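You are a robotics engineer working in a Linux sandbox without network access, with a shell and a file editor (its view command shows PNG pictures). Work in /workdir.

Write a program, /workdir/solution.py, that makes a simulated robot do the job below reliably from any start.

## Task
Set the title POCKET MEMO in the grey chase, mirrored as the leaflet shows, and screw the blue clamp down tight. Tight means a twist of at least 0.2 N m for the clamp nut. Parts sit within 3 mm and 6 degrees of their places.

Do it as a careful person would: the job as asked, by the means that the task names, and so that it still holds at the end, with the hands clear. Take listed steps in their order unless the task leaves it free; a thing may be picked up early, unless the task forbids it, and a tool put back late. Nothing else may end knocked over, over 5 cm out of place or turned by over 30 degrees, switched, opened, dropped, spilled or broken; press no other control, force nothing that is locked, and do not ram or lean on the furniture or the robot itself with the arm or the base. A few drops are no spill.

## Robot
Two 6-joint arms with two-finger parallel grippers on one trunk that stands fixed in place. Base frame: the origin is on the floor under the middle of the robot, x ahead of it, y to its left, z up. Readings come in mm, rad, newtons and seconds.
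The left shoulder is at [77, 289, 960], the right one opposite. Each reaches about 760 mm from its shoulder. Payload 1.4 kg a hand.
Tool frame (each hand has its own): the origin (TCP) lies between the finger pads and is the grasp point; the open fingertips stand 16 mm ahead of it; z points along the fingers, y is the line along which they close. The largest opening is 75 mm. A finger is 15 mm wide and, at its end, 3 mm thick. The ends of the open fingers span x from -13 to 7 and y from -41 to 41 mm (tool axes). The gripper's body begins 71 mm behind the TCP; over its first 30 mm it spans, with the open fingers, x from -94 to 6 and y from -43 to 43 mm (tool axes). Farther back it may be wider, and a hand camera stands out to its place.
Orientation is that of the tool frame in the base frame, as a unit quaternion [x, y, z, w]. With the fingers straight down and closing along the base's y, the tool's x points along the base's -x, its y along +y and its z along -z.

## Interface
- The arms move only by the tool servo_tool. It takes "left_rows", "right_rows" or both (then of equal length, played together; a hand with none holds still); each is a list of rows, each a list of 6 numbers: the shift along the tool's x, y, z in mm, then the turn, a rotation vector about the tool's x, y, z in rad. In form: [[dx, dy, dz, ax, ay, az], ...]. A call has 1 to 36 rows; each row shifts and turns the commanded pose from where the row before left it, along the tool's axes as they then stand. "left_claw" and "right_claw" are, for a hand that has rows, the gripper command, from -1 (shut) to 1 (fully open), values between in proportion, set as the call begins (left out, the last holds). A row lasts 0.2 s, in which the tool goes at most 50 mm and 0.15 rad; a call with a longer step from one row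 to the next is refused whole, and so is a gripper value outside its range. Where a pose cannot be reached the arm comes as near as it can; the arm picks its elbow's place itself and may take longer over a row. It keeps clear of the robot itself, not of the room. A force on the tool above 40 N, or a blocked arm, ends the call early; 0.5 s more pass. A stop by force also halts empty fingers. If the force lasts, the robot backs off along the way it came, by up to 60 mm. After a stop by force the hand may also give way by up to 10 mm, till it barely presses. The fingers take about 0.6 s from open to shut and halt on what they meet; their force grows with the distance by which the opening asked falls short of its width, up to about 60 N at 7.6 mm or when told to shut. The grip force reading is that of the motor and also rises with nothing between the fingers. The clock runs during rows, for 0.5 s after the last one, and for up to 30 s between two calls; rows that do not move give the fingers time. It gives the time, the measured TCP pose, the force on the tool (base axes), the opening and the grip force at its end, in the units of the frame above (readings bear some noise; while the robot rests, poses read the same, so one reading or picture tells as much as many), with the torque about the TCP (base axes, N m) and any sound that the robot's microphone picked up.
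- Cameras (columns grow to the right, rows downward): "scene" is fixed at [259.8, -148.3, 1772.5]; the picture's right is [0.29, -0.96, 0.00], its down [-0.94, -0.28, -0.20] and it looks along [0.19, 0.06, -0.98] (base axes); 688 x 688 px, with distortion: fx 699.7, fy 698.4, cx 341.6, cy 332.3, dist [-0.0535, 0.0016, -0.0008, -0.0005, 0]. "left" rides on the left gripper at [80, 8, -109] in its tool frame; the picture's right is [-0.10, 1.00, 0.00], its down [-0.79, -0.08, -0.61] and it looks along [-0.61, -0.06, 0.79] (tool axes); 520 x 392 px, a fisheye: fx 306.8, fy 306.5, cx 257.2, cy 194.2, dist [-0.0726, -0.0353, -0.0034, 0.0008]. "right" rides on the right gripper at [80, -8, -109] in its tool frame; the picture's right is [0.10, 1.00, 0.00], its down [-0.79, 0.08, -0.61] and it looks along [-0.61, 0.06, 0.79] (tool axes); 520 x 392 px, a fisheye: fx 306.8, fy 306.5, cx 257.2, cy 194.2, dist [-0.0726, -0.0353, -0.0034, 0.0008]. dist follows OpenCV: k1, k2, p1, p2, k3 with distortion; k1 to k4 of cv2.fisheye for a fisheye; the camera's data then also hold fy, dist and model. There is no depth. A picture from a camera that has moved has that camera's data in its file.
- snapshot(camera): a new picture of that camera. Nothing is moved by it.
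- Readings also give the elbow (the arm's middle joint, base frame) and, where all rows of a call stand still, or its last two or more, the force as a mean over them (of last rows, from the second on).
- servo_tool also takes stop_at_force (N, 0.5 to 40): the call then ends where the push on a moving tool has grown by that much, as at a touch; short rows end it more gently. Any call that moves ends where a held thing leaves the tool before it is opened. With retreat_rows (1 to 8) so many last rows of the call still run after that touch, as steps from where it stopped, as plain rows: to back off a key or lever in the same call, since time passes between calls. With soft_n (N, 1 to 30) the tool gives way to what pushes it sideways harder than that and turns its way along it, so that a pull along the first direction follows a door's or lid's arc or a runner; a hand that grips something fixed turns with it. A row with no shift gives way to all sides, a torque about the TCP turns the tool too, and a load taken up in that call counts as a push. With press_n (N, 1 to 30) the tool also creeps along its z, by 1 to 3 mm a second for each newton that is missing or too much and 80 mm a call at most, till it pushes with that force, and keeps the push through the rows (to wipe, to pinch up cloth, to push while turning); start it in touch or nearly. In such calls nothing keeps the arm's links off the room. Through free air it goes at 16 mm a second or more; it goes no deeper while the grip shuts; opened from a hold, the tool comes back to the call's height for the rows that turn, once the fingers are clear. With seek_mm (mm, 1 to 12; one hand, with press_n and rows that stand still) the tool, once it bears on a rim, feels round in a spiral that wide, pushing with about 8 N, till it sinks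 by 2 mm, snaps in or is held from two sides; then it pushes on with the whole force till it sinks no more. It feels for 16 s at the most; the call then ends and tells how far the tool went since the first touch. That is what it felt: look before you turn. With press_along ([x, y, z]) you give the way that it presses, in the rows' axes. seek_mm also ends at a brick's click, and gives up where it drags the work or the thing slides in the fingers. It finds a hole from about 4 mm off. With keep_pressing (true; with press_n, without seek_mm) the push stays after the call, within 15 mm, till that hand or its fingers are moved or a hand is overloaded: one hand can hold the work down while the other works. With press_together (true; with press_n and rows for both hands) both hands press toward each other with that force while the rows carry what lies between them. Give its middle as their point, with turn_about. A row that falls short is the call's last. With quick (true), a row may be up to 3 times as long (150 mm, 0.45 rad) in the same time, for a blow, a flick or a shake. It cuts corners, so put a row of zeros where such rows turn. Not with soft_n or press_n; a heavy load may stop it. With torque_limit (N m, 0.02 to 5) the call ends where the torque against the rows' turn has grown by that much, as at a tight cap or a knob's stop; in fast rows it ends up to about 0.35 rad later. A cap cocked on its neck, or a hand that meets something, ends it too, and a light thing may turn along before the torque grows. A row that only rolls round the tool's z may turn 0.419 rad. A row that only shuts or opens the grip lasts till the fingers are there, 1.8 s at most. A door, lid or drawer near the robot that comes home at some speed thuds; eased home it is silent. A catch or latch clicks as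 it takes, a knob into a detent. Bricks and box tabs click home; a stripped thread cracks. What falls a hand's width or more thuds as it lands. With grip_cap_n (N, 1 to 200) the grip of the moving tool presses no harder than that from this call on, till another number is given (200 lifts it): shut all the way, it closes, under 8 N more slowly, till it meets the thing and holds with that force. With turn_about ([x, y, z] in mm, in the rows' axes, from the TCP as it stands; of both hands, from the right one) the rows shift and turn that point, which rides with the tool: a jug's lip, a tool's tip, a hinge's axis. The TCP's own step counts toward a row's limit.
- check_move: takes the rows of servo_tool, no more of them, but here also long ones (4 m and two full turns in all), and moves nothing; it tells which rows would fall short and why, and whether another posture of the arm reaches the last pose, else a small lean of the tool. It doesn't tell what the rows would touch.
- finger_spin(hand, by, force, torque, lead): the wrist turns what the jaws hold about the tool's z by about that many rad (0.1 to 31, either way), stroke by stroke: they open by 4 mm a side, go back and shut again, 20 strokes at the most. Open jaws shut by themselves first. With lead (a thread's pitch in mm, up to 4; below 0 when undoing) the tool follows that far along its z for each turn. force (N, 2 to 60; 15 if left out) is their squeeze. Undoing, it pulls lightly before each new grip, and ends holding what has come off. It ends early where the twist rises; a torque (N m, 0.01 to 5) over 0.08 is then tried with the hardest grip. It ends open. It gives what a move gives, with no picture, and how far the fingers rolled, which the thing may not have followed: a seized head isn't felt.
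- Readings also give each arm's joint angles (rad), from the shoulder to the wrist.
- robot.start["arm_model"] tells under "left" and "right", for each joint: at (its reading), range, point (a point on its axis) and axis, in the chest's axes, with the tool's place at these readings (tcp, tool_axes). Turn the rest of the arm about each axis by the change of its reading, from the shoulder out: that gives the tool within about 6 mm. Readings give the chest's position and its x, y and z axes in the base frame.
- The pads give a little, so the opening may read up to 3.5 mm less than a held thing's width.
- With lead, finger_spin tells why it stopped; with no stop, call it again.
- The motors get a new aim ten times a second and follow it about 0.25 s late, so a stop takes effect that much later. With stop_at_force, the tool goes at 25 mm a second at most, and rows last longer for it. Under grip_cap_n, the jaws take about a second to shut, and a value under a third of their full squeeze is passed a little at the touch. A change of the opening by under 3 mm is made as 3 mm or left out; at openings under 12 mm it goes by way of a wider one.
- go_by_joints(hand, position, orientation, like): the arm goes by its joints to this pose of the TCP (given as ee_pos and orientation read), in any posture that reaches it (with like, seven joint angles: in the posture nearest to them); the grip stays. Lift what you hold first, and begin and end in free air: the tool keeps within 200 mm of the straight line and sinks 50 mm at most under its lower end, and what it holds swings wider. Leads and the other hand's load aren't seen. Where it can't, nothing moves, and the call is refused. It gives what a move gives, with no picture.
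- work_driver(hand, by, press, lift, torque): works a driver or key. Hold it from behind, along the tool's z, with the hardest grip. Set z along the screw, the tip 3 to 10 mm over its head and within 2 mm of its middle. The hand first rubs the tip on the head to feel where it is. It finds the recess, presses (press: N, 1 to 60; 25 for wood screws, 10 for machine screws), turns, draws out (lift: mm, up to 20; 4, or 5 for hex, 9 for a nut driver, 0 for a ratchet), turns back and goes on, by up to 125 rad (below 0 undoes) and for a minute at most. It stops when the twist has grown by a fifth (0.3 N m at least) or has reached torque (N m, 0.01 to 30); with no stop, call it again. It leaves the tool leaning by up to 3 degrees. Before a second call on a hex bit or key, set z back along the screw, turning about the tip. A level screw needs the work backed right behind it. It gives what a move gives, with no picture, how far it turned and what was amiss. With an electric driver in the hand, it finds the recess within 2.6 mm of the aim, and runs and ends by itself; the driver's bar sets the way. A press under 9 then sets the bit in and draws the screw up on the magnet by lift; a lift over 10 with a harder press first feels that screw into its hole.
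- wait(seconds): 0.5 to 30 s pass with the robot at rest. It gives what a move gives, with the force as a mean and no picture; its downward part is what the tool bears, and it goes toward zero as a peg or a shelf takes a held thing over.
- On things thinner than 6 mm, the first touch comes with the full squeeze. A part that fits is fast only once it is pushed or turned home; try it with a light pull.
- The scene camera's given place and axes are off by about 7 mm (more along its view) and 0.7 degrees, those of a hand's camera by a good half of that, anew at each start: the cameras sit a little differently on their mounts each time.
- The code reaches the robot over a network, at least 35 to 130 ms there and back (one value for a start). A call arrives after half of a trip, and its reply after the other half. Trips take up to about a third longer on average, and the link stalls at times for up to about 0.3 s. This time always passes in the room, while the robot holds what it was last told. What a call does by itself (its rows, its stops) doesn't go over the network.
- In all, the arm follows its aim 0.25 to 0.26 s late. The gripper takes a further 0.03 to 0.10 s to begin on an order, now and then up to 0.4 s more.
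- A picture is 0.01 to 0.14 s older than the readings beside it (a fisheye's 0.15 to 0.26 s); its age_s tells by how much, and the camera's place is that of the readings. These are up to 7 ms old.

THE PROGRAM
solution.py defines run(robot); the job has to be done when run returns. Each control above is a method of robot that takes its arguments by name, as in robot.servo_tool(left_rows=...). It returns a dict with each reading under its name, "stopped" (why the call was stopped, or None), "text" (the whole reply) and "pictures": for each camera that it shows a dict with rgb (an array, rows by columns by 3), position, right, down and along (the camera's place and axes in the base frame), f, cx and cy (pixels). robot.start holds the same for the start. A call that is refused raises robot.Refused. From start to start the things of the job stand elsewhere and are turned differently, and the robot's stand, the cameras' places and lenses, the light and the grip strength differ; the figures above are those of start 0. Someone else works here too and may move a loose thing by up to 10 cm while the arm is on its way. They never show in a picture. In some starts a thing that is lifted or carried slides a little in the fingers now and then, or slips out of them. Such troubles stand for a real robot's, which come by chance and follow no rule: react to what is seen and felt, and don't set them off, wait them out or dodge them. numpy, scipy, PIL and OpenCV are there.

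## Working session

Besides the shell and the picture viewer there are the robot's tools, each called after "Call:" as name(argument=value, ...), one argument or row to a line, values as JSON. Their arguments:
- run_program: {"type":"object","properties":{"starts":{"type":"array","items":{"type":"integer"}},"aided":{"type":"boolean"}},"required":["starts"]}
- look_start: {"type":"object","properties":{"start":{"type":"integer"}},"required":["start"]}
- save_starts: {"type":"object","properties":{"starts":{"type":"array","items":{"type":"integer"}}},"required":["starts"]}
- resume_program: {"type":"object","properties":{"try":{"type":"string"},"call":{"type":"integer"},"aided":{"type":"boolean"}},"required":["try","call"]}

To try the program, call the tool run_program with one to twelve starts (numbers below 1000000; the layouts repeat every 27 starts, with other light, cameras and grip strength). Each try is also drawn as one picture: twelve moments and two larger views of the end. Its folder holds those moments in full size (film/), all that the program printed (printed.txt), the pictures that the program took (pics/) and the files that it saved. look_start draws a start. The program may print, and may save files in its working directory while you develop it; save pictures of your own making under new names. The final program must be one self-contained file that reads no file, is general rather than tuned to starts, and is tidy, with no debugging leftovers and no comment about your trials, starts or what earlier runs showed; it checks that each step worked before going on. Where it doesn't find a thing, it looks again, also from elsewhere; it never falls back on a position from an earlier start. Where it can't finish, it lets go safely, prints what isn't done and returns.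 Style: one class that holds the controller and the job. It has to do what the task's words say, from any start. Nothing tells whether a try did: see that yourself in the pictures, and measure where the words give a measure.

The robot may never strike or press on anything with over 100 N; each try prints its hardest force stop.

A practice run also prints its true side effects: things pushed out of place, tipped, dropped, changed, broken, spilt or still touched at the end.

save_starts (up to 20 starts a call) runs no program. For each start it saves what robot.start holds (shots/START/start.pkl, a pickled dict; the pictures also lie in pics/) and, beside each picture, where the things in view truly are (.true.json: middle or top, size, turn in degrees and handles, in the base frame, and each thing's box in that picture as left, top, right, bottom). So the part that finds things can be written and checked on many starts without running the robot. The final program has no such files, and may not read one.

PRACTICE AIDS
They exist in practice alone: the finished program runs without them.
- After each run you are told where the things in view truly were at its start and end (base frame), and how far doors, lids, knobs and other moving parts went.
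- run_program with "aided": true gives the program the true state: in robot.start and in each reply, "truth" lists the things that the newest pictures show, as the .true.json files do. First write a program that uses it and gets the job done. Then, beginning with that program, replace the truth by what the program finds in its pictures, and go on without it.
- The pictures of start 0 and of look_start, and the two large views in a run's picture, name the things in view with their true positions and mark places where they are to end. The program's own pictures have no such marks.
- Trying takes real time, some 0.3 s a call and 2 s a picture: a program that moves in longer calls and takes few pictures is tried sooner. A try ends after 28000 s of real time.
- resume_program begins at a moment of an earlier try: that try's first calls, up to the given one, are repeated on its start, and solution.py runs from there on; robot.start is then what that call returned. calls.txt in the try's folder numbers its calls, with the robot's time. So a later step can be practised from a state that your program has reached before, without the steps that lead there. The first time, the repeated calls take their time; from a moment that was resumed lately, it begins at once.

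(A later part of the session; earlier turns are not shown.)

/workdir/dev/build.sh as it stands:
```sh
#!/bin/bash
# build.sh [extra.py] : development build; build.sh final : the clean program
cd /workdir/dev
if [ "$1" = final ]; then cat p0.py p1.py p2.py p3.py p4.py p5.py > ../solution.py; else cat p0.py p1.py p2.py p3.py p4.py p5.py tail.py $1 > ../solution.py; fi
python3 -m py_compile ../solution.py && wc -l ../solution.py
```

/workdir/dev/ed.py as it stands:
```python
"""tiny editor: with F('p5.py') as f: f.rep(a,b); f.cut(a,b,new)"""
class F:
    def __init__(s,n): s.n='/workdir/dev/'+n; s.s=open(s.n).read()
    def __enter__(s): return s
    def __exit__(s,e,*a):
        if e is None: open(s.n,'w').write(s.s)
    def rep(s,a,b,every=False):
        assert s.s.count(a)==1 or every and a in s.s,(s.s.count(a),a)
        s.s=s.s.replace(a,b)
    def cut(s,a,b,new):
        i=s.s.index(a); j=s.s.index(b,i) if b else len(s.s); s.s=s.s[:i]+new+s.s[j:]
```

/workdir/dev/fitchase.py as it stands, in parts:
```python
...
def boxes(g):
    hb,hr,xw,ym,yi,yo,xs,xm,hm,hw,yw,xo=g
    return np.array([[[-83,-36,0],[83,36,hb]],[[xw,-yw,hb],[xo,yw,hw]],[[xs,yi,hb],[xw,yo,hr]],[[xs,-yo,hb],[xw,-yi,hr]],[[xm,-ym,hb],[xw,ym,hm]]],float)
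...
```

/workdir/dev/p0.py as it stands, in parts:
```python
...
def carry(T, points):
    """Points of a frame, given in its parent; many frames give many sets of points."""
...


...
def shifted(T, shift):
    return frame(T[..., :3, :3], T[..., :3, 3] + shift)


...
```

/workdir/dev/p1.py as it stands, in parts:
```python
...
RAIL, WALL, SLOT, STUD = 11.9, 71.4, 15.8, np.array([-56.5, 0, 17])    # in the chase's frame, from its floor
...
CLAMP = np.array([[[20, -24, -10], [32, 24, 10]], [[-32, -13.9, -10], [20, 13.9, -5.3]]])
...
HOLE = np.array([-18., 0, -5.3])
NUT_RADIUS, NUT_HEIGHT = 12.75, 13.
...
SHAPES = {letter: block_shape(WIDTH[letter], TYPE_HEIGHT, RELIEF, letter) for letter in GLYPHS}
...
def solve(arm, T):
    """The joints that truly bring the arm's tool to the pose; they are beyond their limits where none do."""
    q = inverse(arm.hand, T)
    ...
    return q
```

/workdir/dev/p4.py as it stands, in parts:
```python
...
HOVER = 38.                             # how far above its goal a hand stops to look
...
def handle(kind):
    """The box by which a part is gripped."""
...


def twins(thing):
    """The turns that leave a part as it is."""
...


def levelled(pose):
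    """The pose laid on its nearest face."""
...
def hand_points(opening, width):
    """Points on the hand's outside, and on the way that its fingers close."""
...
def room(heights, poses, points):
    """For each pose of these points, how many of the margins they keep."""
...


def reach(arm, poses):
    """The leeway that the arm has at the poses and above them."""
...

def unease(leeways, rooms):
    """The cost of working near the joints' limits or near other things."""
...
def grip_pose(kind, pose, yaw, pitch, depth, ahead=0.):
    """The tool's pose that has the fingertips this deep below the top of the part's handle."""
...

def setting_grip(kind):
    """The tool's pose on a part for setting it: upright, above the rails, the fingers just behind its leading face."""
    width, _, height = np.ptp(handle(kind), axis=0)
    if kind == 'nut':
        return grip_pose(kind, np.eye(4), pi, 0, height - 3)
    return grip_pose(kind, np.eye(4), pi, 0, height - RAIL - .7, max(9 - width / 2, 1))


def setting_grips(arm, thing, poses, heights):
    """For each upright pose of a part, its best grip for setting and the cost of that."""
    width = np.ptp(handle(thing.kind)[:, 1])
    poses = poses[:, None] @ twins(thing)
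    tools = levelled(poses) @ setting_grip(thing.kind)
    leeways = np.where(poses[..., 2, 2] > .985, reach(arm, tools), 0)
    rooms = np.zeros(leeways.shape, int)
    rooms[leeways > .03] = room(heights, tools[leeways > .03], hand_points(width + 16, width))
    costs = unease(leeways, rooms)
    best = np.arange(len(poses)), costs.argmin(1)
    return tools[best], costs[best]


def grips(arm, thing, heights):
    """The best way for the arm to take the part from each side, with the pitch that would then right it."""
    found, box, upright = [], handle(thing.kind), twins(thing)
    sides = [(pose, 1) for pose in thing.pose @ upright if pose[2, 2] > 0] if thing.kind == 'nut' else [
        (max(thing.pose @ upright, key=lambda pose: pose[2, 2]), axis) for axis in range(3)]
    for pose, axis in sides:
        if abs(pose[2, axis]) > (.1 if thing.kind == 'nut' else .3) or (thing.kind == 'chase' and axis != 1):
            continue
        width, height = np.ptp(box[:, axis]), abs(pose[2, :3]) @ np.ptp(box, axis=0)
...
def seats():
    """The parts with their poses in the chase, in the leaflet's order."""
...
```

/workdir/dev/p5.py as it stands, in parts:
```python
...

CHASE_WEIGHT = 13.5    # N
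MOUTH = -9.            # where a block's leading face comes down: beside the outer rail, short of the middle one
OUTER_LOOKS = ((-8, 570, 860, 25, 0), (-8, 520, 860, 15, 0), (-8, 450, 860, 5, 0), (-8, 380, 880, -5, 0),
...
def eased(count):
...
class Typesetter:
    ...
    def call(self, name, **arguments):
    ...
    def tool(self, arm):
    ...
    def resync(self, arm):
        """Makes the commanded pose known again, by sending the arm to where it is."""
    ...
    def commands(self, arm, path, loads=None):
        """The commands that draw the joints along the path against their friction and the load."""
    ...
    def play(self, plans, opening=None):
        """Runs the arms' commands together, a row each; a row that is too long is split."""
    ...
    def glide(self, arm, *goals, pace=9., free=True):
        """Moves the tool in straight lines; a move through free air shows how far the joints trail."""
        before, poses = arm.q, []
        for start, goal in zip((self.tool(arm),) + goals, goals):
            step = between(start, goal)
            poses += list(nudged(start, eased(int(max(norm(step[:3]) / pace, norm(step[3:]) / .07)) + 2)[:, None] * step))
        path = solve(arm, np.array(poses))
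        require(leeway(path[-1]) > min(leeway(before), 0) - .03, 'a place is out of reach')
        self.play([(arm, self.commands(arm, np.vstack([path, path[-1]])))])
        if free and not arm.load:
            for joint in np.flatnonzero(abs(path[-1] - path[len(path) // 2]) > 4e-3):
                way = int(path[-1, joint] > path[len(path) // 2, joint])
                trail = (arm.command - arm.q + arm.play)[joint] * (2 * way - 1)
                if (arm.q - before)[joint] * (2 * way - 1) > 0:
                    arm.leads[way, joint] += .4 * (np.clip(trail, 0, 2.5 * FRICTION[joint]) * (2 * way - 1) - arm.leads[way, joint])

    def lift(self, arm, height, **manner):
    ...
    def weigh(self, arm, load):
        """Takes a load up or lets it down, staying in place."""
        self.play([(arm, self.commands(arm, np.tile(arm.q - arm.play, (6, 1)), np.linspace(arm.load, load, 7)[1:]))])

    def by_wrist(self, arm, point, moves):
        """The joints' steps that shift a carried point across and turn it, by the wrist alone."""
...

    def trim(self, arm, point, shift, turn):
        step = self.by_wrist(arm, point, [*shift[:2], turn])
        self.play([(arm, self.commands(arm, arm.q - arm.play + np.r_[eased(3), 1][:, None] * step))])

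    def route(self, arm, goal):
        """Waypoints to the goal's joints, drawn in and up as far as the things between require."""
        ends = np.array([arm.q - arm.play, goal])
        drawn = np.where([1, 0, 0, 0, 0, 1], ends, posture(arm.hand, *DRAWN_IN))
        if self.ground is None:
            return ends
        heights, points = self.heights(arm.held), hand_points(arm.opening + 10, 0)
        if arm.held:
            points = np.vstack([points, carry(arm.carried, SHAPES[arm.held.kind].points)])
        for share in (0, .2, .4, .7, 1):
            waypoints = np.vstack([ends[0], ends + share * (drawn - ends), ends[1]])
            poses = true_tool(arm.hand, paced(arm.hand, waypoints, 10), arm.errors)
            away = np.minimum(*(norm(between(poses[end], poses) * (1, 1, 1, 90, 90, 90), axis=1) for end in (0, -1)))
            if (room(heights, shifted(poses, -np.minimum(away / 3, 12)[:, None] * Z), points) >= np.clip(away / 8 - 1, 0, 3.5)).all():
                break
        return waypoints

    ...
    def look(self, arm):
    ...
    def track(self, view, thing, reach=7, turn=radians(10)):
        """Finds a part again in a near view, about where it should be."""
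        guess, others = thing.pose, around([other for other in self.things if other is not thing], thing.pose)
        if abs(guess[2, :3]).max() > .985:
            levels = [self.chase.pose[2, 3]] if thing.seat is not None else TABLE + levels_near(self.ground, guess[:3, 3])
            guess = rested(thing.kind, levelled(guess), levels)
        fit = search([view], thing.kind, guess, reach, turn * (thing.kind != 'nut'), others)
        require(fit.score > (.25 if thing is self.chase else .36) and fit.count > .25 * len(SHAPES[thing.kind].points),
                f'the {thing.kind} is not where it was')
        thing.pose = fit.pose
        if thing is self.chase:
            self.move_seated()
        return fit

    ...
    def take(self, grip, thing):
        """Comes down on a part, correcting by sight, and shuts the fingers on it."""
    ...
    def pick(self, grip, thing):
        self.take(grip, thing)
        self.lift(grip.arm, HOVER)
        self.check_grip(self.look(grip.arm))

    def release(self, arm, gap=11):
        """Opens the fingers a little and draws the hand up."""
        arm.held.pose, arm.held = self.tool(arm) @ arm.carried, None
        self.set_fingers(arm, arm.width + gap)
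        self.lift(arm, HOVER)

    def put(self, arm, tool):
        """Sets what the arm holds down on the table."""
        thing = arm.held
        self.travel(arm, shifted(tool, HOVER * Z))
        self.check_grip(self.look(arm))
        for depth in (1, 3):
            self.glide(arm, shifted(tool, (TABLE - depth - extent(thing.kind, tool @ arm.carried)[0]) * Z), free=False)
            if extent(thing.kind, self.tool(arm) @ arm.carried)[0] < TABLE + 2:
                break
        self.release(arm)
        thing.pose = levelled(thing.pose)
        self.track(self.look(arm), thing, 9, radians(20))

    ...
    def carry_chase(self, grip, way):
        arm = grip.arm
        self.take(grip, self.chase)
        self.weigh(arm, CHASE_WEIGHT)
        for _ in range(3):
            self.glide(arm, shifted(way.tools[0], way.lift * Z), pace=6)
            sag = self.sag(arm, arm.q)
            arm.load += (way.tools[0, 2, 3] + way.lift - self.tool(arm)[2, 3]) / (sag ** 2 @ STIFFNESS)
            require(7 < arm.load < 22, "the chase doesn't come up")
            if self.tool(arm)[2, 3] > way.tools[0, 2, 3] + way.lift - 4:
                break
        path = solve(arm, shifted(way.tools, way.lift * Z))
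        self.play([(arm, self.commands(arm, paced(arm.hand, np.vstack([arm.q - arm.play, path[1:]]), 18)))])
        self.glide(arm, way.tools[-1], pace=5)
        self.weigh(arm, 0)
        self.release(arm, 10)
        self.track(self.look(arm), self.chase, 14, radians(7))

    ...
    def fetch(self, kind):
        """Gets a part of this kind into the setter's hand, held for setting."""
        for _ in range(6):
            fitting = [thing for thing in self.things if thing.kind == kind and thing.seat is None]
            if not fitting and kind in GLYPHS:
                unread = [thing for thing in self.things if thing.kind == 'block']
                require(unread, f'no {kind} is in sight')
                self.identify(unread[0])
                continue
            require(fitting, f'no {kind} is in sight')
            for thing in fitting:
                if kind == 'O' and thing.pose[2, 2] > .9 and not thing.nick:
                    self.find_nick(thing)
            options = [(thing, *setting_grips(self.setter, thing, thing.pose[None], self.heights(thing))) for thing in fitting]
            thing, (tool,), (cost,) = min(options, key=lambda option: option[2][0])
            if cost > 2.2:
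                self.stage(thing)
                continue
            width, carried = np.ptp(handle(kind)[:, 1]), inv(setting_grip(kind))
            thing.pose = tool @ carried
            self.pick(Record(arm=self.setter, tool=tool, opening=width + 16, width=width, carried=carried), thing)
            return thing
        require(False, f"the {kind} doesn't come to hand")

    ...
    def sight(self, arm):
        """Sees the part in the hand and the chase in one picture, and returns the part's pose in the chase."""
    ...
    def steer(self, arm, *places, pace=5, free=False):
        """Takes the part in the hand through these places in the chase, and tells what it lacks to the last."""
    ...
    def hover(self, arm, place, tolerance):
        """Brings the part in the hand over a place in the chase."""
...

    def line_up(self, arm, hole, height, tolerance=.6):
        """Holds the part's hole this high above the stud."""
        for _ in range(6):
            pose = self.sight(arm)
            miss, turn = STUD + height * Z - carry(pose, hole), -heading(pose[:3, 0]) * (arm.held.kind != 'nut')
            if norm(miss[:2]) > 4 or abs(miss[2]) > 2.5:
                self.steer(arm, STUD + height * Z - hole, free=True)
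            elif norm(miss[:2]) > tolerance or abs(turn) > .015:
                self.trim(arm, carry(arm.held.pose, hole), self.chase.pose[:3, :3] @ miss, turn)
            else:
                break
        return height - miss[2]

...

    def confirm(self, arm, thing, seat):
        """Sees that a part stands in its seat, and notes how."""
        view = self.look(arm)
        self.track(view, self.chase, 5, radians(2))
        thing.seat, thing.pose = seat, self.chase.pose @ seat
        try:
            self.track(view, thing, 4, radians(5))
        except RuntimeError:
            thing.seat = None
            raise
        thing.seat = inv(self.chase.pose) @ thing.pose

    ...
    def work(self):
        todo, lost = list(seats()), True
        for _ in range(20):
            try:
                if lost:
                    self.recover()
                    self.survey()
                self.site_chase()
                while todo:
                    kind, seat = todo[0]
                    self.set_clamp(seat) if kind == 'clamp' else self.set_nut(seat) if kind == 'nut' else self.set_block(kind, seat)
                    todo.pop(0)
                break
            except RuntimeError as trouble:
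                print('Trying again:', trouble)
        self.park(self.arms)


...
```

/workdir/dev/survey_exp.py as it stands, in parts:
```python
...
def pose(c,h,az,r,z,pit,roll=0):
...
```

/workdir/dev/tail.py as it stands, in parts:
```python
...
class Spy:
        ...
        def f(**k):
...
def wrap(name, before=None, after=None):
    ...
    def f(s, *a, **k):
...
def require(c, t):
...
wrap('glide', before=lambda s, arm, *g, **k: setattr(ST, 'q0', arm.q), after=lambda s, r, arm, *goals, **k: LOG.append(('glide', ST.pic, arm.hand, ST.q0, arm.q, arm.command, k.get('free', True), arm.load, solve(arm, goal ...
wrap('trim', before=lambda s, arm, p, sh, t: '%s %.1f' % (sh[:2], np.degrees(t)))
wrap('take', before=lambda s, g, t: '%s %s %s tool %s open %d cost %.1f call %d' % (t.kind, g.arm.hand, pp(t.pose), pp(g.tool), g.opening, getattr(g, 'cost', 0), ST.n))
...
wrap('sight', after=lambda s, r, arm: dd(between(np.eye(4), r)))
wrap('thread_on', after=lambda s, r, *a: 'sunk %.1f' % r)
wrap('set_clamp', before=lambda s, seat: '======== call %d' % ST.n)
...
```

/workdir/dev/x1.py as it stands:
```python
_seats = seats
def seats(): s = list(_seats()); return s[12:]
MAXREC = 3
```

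View /workdir/v/r.png

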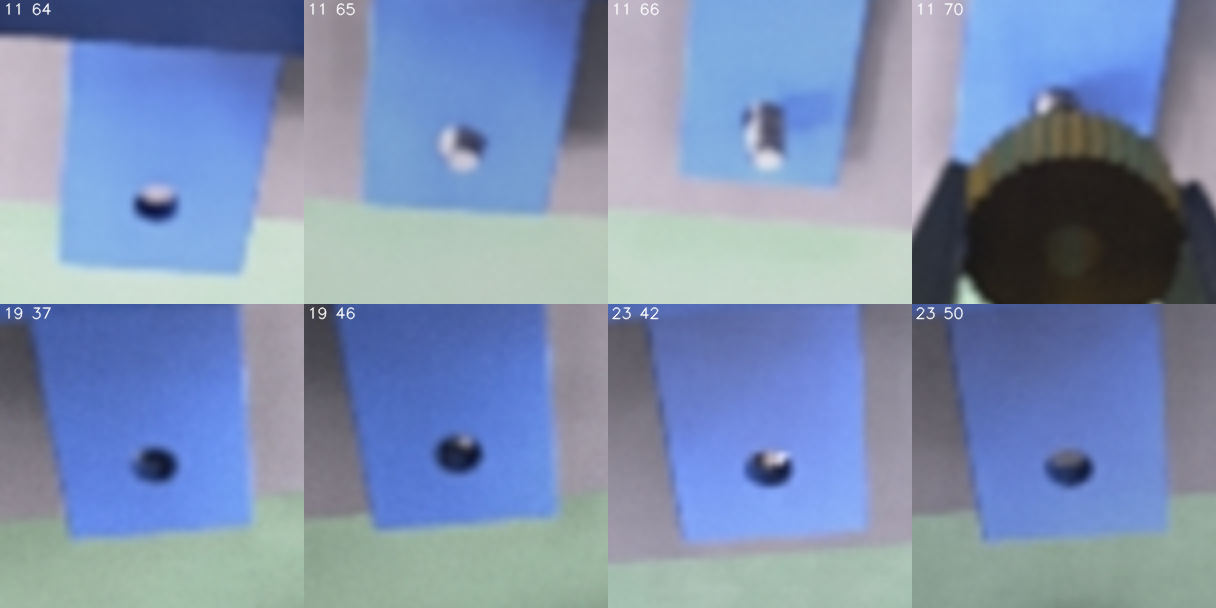

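View /workdir/v/s.png

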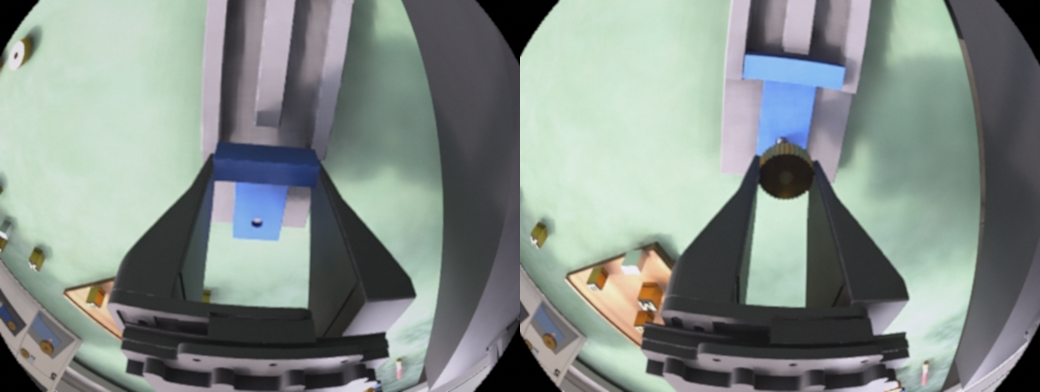

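```bash
cd /workdir/dev; python3 - <<'EOF'
from ed import F
with F('p4.py') as f:
    f.cut("def setting_grip(","def grips(",'''def setting_grip(kind):
    """The tool's pose on a part for setting it: over its hole, or above the rails and just behind its leading face."""
    width, _, height = np.ptp(SHAPES[kind].bounds, axis=0)
    if kind == 'clamp':
        return shifted(grip_pose(kind, np.eye(4), pi, 0, height + 1), X * (HOLE[0] - CLAMP[0, :, 0].mean()))
    if kind == 'nut':
        return grip_pose(kind, np.eye(4), pi, 0, height - 3)
    return grip_pose(kind, np.eye(4), pi, 0, height - RAIL - .7, max(9 - width / 2, 1))


def setting_width(kind):
    return np.ptp(SHAPES[kind].boxes[-1, :, 1]) if kind == 'clamp' else np.ptp(SHAPES[kind].bounds[:, 1])


def setting_grips(arm, thing, poses, heights):
    """For each upright pose of a part, its best grip for setting and the cost of that."""
    width, poses = setting_width(thing.kind), poses[:, None] @ twins(thing)
    tools = levelled(poses) @ setting_grip(thing.kind)
    leeways = np.where(poses[..., 2, 2] > .985, reach(arm, tools), 0)
    rooms = np.zeros(leeways.shape, int)
    rooms[leeways > .03] = room(heights, shifted(tools[leeways > .03], 3 * Z * (thing.kind == 'clamp')), hand_points(width + 16, width))
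    costs = unease(leeways, rooms)
    best = np.arange(len(poses)), costs.argmin(1)
    return tools[best], costs[best]


''')
with F('p5.py') as f:
    f.rep("width, carried = np.ptp(handle(kind)[:, 1]), inv(setting_grip(kind))","width, carried = setting_width(kind), inv(setting_grip(kind))")
    f.rep("CHASE_WEIGHT = 13.5    # N\n","WEIGHT = dict(chase=13.5, clamp=.8, nut=.4, spacer=.2)    # N; a letter weighs as the nut does\n")
    f.rep("self.weigh(arm, CHASE_WEIGHT)","self.weigh(arm, WEIGHT['chase'])")
    f.rep("""        self.take(grip, thing)
        self.lift(grip.arm, HOVER)""","""        self.take(grip, thing)
        grip.arm.load = WEIGHT.get(thing.kind, WEIGHT['nut'])
        self.lift(grip.arm, HOVER)""")
    f.rep("""        arm.held.pose, arm.held = self.tool(arm) @ arm.carried, None
""","""        self.weigh(arm, 0)
        arm.held.pose, arm.held = self.tool(arm) @ arm.carried, None
""")
    f.rep("        self.weigh(arm, 0)\n        self.release(","        self.release(",True)
    f.rep("np.tile(arm.q - arm.play, (6, 1)), np.linspace(arm.load, load, 7)[1:]))])","np.tile(arm.q - arm.play, (len(loads), 1)), loads))])")
    f.rep('''staying in place."""
''','''staying in place."""
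        loads = np.linspace(arm.load, load, int(abs(load - arm.load) / 2.5) + 2)[1:]
''')
    f.rep("arm.leads[way, joint] += .4 *","arm.leads[way, joint] += .25 *")
    f.rep("fit.count > .25 * len(SHAPES[thing.kind].points)","fit.count > min(.25 * len(SHAPES[thing.kind].points), 100)")
    f.cut("    def trim(","    def route(","")
    f.cut("    def line_up(","    def confirm(",'''    def hole_place(self, arm):
        """Where the hole in the underside of the held part is in the chase, as the joints tell."""
        return carry(inv(self.chase.pose) @ self.tool(arm) @ arm.carried, HOLES[arm.held.kind])

    def rub(self, arm, base, shifts):
        """Bears down as the joints base would, and moves the held hole through these shifts by the wrist."""
        hole = carry(self.chase.pose, self.hole_place(arm))
        moves = np.c_[shifts, np.zeros(len(shifts))] @ self.chase.pose[:3, :3].T * (1, 1, 0)
        self.play([(arm, self.commands(arm, base + self.by_wrist(arm, hole, moves)))])
        return self.hole_place(arm)

    def find_stud(self, arm):
        """Rests the held part on the stud beside its hole, and rubs it across till it sinks."""
        hole, beside = HOLES[arm.held.kind], STUD - 5.5 * X
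        self.hover(arm, beside - hole - 16 * Z, 5)
        self.steer(arm, beside - hole + 7 * Z)
        self.sight(arm)
        self.steer(arm, beside - hole - 4 * Z, pace=3)
        self.sight(arm)
        start, before = self.hole_place(arm), np.zeros(2)
        base = solve(arm, shifted(self.tool(arm), -4 * Z))
        for stroke in range(18):
            shift = np.array([.8 * stroke, 4.5 * (-1) ** stroke - start[1]])
            place = self.rub(arm, base, before + eased(3)[:, None] * (shift - before))
            before = shift
            if place[2] < start[2] - 2:
                return True
        return False

    def set_clamp(self, seat):
        arm, thing = self.setter, self.fetch('clamp')
        for _ in range(4):
            if self.find_stud(arm):
                break
            self.lift(arm, 20)
        else:
            require(False, "the clamp doesn't go over the stud")
        self.sight(arm)
        for _ in range(4):
            if self.steer(arm, seat[:3, 3] + max(self.hole_place(arm)[2] - 10, -3) * Z, pace=3)[2] < -2 and self.hole_place(arm)[2] < 3:
                break
        self.sight(arm)
        self.release(arm, 8)
        self.confirm(arm, thing, seat)

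    def set_nut(self, seat):
        arm, thing = self.setter, self.fetch('nut')
        for _ in range(4):
            if self.find_stud(arm):
                break
            self.lift(arm, 20)
        self.sight(arm)
        self.steer(arm, STUD - HOLES['nut'] - 8 * Z, pace=3)
        self.sight(arm)
        for _ in range(4):
            reply = self.call('finger_spin', hand=arm.hand, by=25, lead=1, torque=.3)
            self.track(self.look(arm), self.chase, 8, radians(6))
            self.hole_place(arm)
        self.resync(arm)
        self.release(arm, 8)
        self.confirm(arm, thing, seat)

''')
    f.rep("MOUTH = -9. ","HOLES = dict(clamp=np.array([HOLE[0], 0, CLAMP[1, 0, 2]]), nut=-Z * NUT_HEIGHT / 2)\nMOUTH = -9. ")
    f.rep("        todo, lost = list(seats()), True\n","        todo, lost = list(seats()), True\n        for arm in self.arms:\n            self.resync(arm)\n")
with F('tail.py') as f:
    f.rep("wrap('trim', before=lambda s, arm, p, sh, t: '%s %.1f' % (sh[:2], np.degrees(t)))","wrap('rub', after=lambda s, r, arm, b, sh: '%s -> %s' % (sh[-1], r))")
    f.rep("wrap('thread_on', after=lambda s, r, *a: 'sunk %.1f' % r)","wrap('find_stud', after=lambda s, r, *a: str(r))")
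EOF
./build.sh x1.py
```

```text
1816 ../solution.py
```

Call:
run_program(
  starts=[16,19,23],
  aided=true,
)

```text
start 16: the program ran to its end; ended at 349 s after 248 calls; force stops 0; side effects: type clamp is still touched; picture: runs/017_start16/film.png
truly, at the start (base frame, mm): type chase middle [423.0, -14.0, 755.0], turned -7.0 degrees; letter p block middle [455.0, -360.0, 760.0], turned -122.0 degrees; letter o block middle [573.0, -240.0, 752.0], turned -113.0 degrees; letter c block middle [576.0, -323.0, 752.0], turned 38.0 degrees; letter k block middle [592.0, -42.0, 752.0], turned -178.0 degrees; letter e block middle [620.0, 83.0, 752.0], turned 76.0 degrees; letter t block middle [429.0, 196.0, 760.0], turned 99.0 degrees; type spacer middle [406.0, -233.0, 758.0], turned -53.0 degrees; letter m block middle [388.0, -96.0, 752.0], turned -51.0 degrees; letter e block middle [667.0, -207.0, 752.0], turned 19.0 degrees; letter m block middle [335.0, -157.0, 752.0], turned 105.0 degrees; letter o block middle [646.0, -1.0, 752.0], turned 153.0 degrees; type spacer middle [538.0, -14.0, 750.0], turned -169.0 degrees; line clamp middle [452.0, -133.0, 750.0], turned -63.0 degrees; clamp nut middle [524.0, -172.0, 746.0], turned 59.0 degrees; letter f block middle [402.0, -349.0, 760.0], turned -98.0 degrees
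truly, at the end (base frame, mm): type chase middle [309.0, 52.0, 755.0], turned 135.0 degrees; letter p block middle [455.0, -360.0, 760.0], turned -122.0 degrees; letter o block middle [573.0, -240.0, 752.0], turned -113.0 degrees; letter c block middle [576.0, -323.0, 752.0], turned 38.0 degrees; letter k block middle [592.0, -42.0, 752.0], turned -178.0 degrees; letter e block middle [620.0, 83.0, 752.0], turned 76.0 degrees; letter t block middle [429.0, 196.0, 760.0], turned 99.0 degrees; type spacer middle [406.0, -233.0, 758.0], turned -53.0 degrees; letter m block middle [388.0, -96.0, 752.0], turned -51.0 degrees; letter e block middle [667.0, -207.0, 752.0], turned 19.0 degrees; letter m block middle [335.0, -157.0, 752.0], turned 105.0 degrees; letter o block middle [646.0, -1.0, 752.0], turned 153.0 degrees; type spacer middle [538.0, -14.0, 750.0], turned -169.0 degrees; line clamp middle [263.0, 224.0, 750.0], turned -106.0 degrees; clamp nut middle [524.0, -172.0, 746.0], turned 59.0 degrees; letter f block middle [402.0, -349.0, 760.0], turned -98.0 degrees
Trying again: the fingers stand on something at the clamp
Trying again: the fingers stand on something at the clamp
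Trying again: the fingers stand on something at the clamp

start 19: the program ran to its end; ended at 324 s after 254 calls; force stops 0; side effects: none; picture: runs/017_start19/film.png
truly, at the start (base frame, mm): type chase middle [378.0, 57.0, 755.0], turned 138.0 degrees; letter p block middle [476.0, -63.0, 752.0], turned -131.0 degrees; letter o block middle [518.0, -220.0, 760.0], turned -112.0 degrees; letter c block middle [508.0, -22.0, 752.0], turned 62.0 degrees; letter k block middle [529.0, 238.0, 760.0], turned 87.0 degrees; letter e block middle [487.0, 126.0, 752.0], turned -175.0 degrees; letter t block middle [642.0, -22.0, 752.0], turned -26.0 degrees; type spacer middle [361.0, 224.0, 750.0], turned 8.0 degrees; letter m block middle [634.0, 162.0, 752.0], turned -8.0 degrees; letter e block middle [326.0, -71.0, 752.0], turned 118.0 degrees; letter m block middle [348.0, -163.0, 752.0], turned 55.0 degrees; letter o block middle [489.0, 34.0, 752.0], turned -74.0 degrees; type spacer middle [502.0, 78.0, 750.0], turned -76.0 degrees; line clamp middle [580.0, 63.0, 750.0], turned -53.0 degrees; clamp nut middle [594.0, -30.0, 746.0], turned 106.0 degrees; letter r block middle [495.0, 230.0, 760.0], turned -90.0 degrees
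truly, at the end (base frame, mm): type chase middle [378.0, 57.0, 755.0], turned 138.0 degrees; letter p block middle [476.0, -63.0, 752.0], turned -131.0 degrees; letter o block middle [518.0, -220.0, 760.0], turned -112.0 degrees; letter k block middle [529.0, 238.0, 760.0], turned 87.0 degrees; letter e block middle [487.0, 126.0, 752.0], turned -175.0 degrees; letter t block middle [642.0, -22.0, 752.0], turned -26.0 degrees; type spacer middle [361.0, 224.0, 750.0], turned 8.0 degrees; letter m block middle [634.0, 162.0, 752.0], turned -8.0 degrees; letter e block middle [326.0, -71.0, 752.0], turned 118.0 degrees; letter m block middle [348.0, -163.0, 752.0], turned 55.0 degrees; letter o block middle [489.0, 34.0, 752.0], turned -74.0 degrees; type spacer middle [502.0, 78.0, 750.0], turned -76.0 degrees; line clamp middle [406.0, 31.0, 764.0], turned 138.0 degrees; clamp nut middle [594.0, -30.0, 746.0], turned 106.0 degrees; letter f block middle [424.0, -228.0, 760.0], turned -88.0 degrees; letter r block middle [495.0, 230.0, 760.0], turned -90.0 degrees
Trying again: the clamp is not where it was
Trying again: no clamp is in sight
Trying again: no clamp is in sight

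start 23: the program ran to its end; ended at 218 s after 182 calls; force stops 0; side effects: none; picture: runs/017_start23/film.png
truly, at the start (base frame, mm): type chase middle [343.0, 96.0, 755.0], turned 178.0 degrees; letter p block middle [473.0, -309.0, 752.0], turned 107.0 degrees; letter o block middle [622.0, 120.0, 752.0], turned 110.0 degrees; letter c block middle [431.0, 16.0, 752.0], turned -146.0 degrees; letter k block middle [635.0, 179.0, 752.0], turned -2.0 degrees; letter e block middle [484.0, 43.0, 752.0], turned 47.0 degrees; letter t block middle [510.0, 0.0, 752.0], turned 6.0 degrees; type spacer middle [482.0, 89.0, 750.0], turned -58.0 degrees; letter m block middle [432.0, 279.0, 760.0], turned -165.0 degrees; letter e block middle [299.0, 186.0, 752.0], turned 132.0 degrees; letter m block middle [526.0, 37.0, 752.0], turned 156.0 degrees; letter o block middle [442.0, 177.0, 760.0], turned -58.0 degrees; type spacer middle [601.0, 53.0, 750.0], turned -34.0 degrees; line clamp middle [625.0, -87.0, 750.0], turned 74.0 degrees; clamp nut middle [520.0, 95.0, 746.0], turned 90.0 degrees; letter f block middle [447.0, -218.0, 760.0], turned -90.0 degrees
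truly, at the end (base frame, mm): type chase middle [343.0, 96.0, 755.0], turned 178.0 degrees; letter p block middle [473.0, -309.0, 752.0], turned 107.0 degrees; letter o block middle [622.0, 120.0, 752.0], turned 110.0 degrees; letter c block middle [431.0, 16.0, 752.0], turned -146.0 degrees; letter k block middle [635.0, 179.0, 752.0], turned -2.0 degrees; letter e block middle [484.0, 43.0, 752.0], turned 47.0 degrees; letter t block middle [510.0, 0.0, 752.0], turned 6.0 degrees; type spacer middle [482.0, 89.0, 750.0], turned -58.0 degrees; letter m block middle [432.0, 279.0, 760.0], turned -165.0 degrees; letter e block middle [299.0, 186.0, 752.0], turned 132.0 degrees; letter m block middle [526.0, 37.0, 752.0], turned 156.0 degrees; letter o block middle [442.0, 177.0, 760.0], turned -58.0 degrees; type spacer middle [601.0, 53.0, 750.0], turned -34.0 degrees; line clamp middle [660.0, -49.0, 750.0], turned 69.0 degrees; clamp nut middle [520.0, 95.0, 746.0], turned 90.0 degrees; letter f block middle [447.0, -218.0, 760.0], turned -90.0 degrees
Trying again: the clamp is not where it was
Trying again: no hand gets at the clamp
Trying again: no hand gets at the clamp
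```

```bash
cd /workdir; ls; ls dev; wc -l dev/p*.py
```

```text
__pycache__
dev
pics
runs
shots
solution.py
start0
v
__pycache__
a.py
ard.py
ard2.py
build.sh
cal.py
chasefit.pkl
d
data.py
ed.py
err.py
est.py
ex.py
fing.pkl
fing.py
fitchase.py
geo.py
hyst.py
kin.py
kin2.py
layouts.pkl
off.py
p0.py
p1.py
p2.py
p3.py
p4.py
p5.py
prep.py
rv.py
shapes.pkl
survey_exp.py
t1.py
tail.py
tfind.py
vis.py
vis_log.py
x1.py
x2.py
  277 dev/p0.py
  229 dev/p1.py
  143 dev/p2.py
  237 dev/p3.py
  214 dev/p4.py
  629 dev/p5.py
    5 dev/prep.py
 1734 total
```

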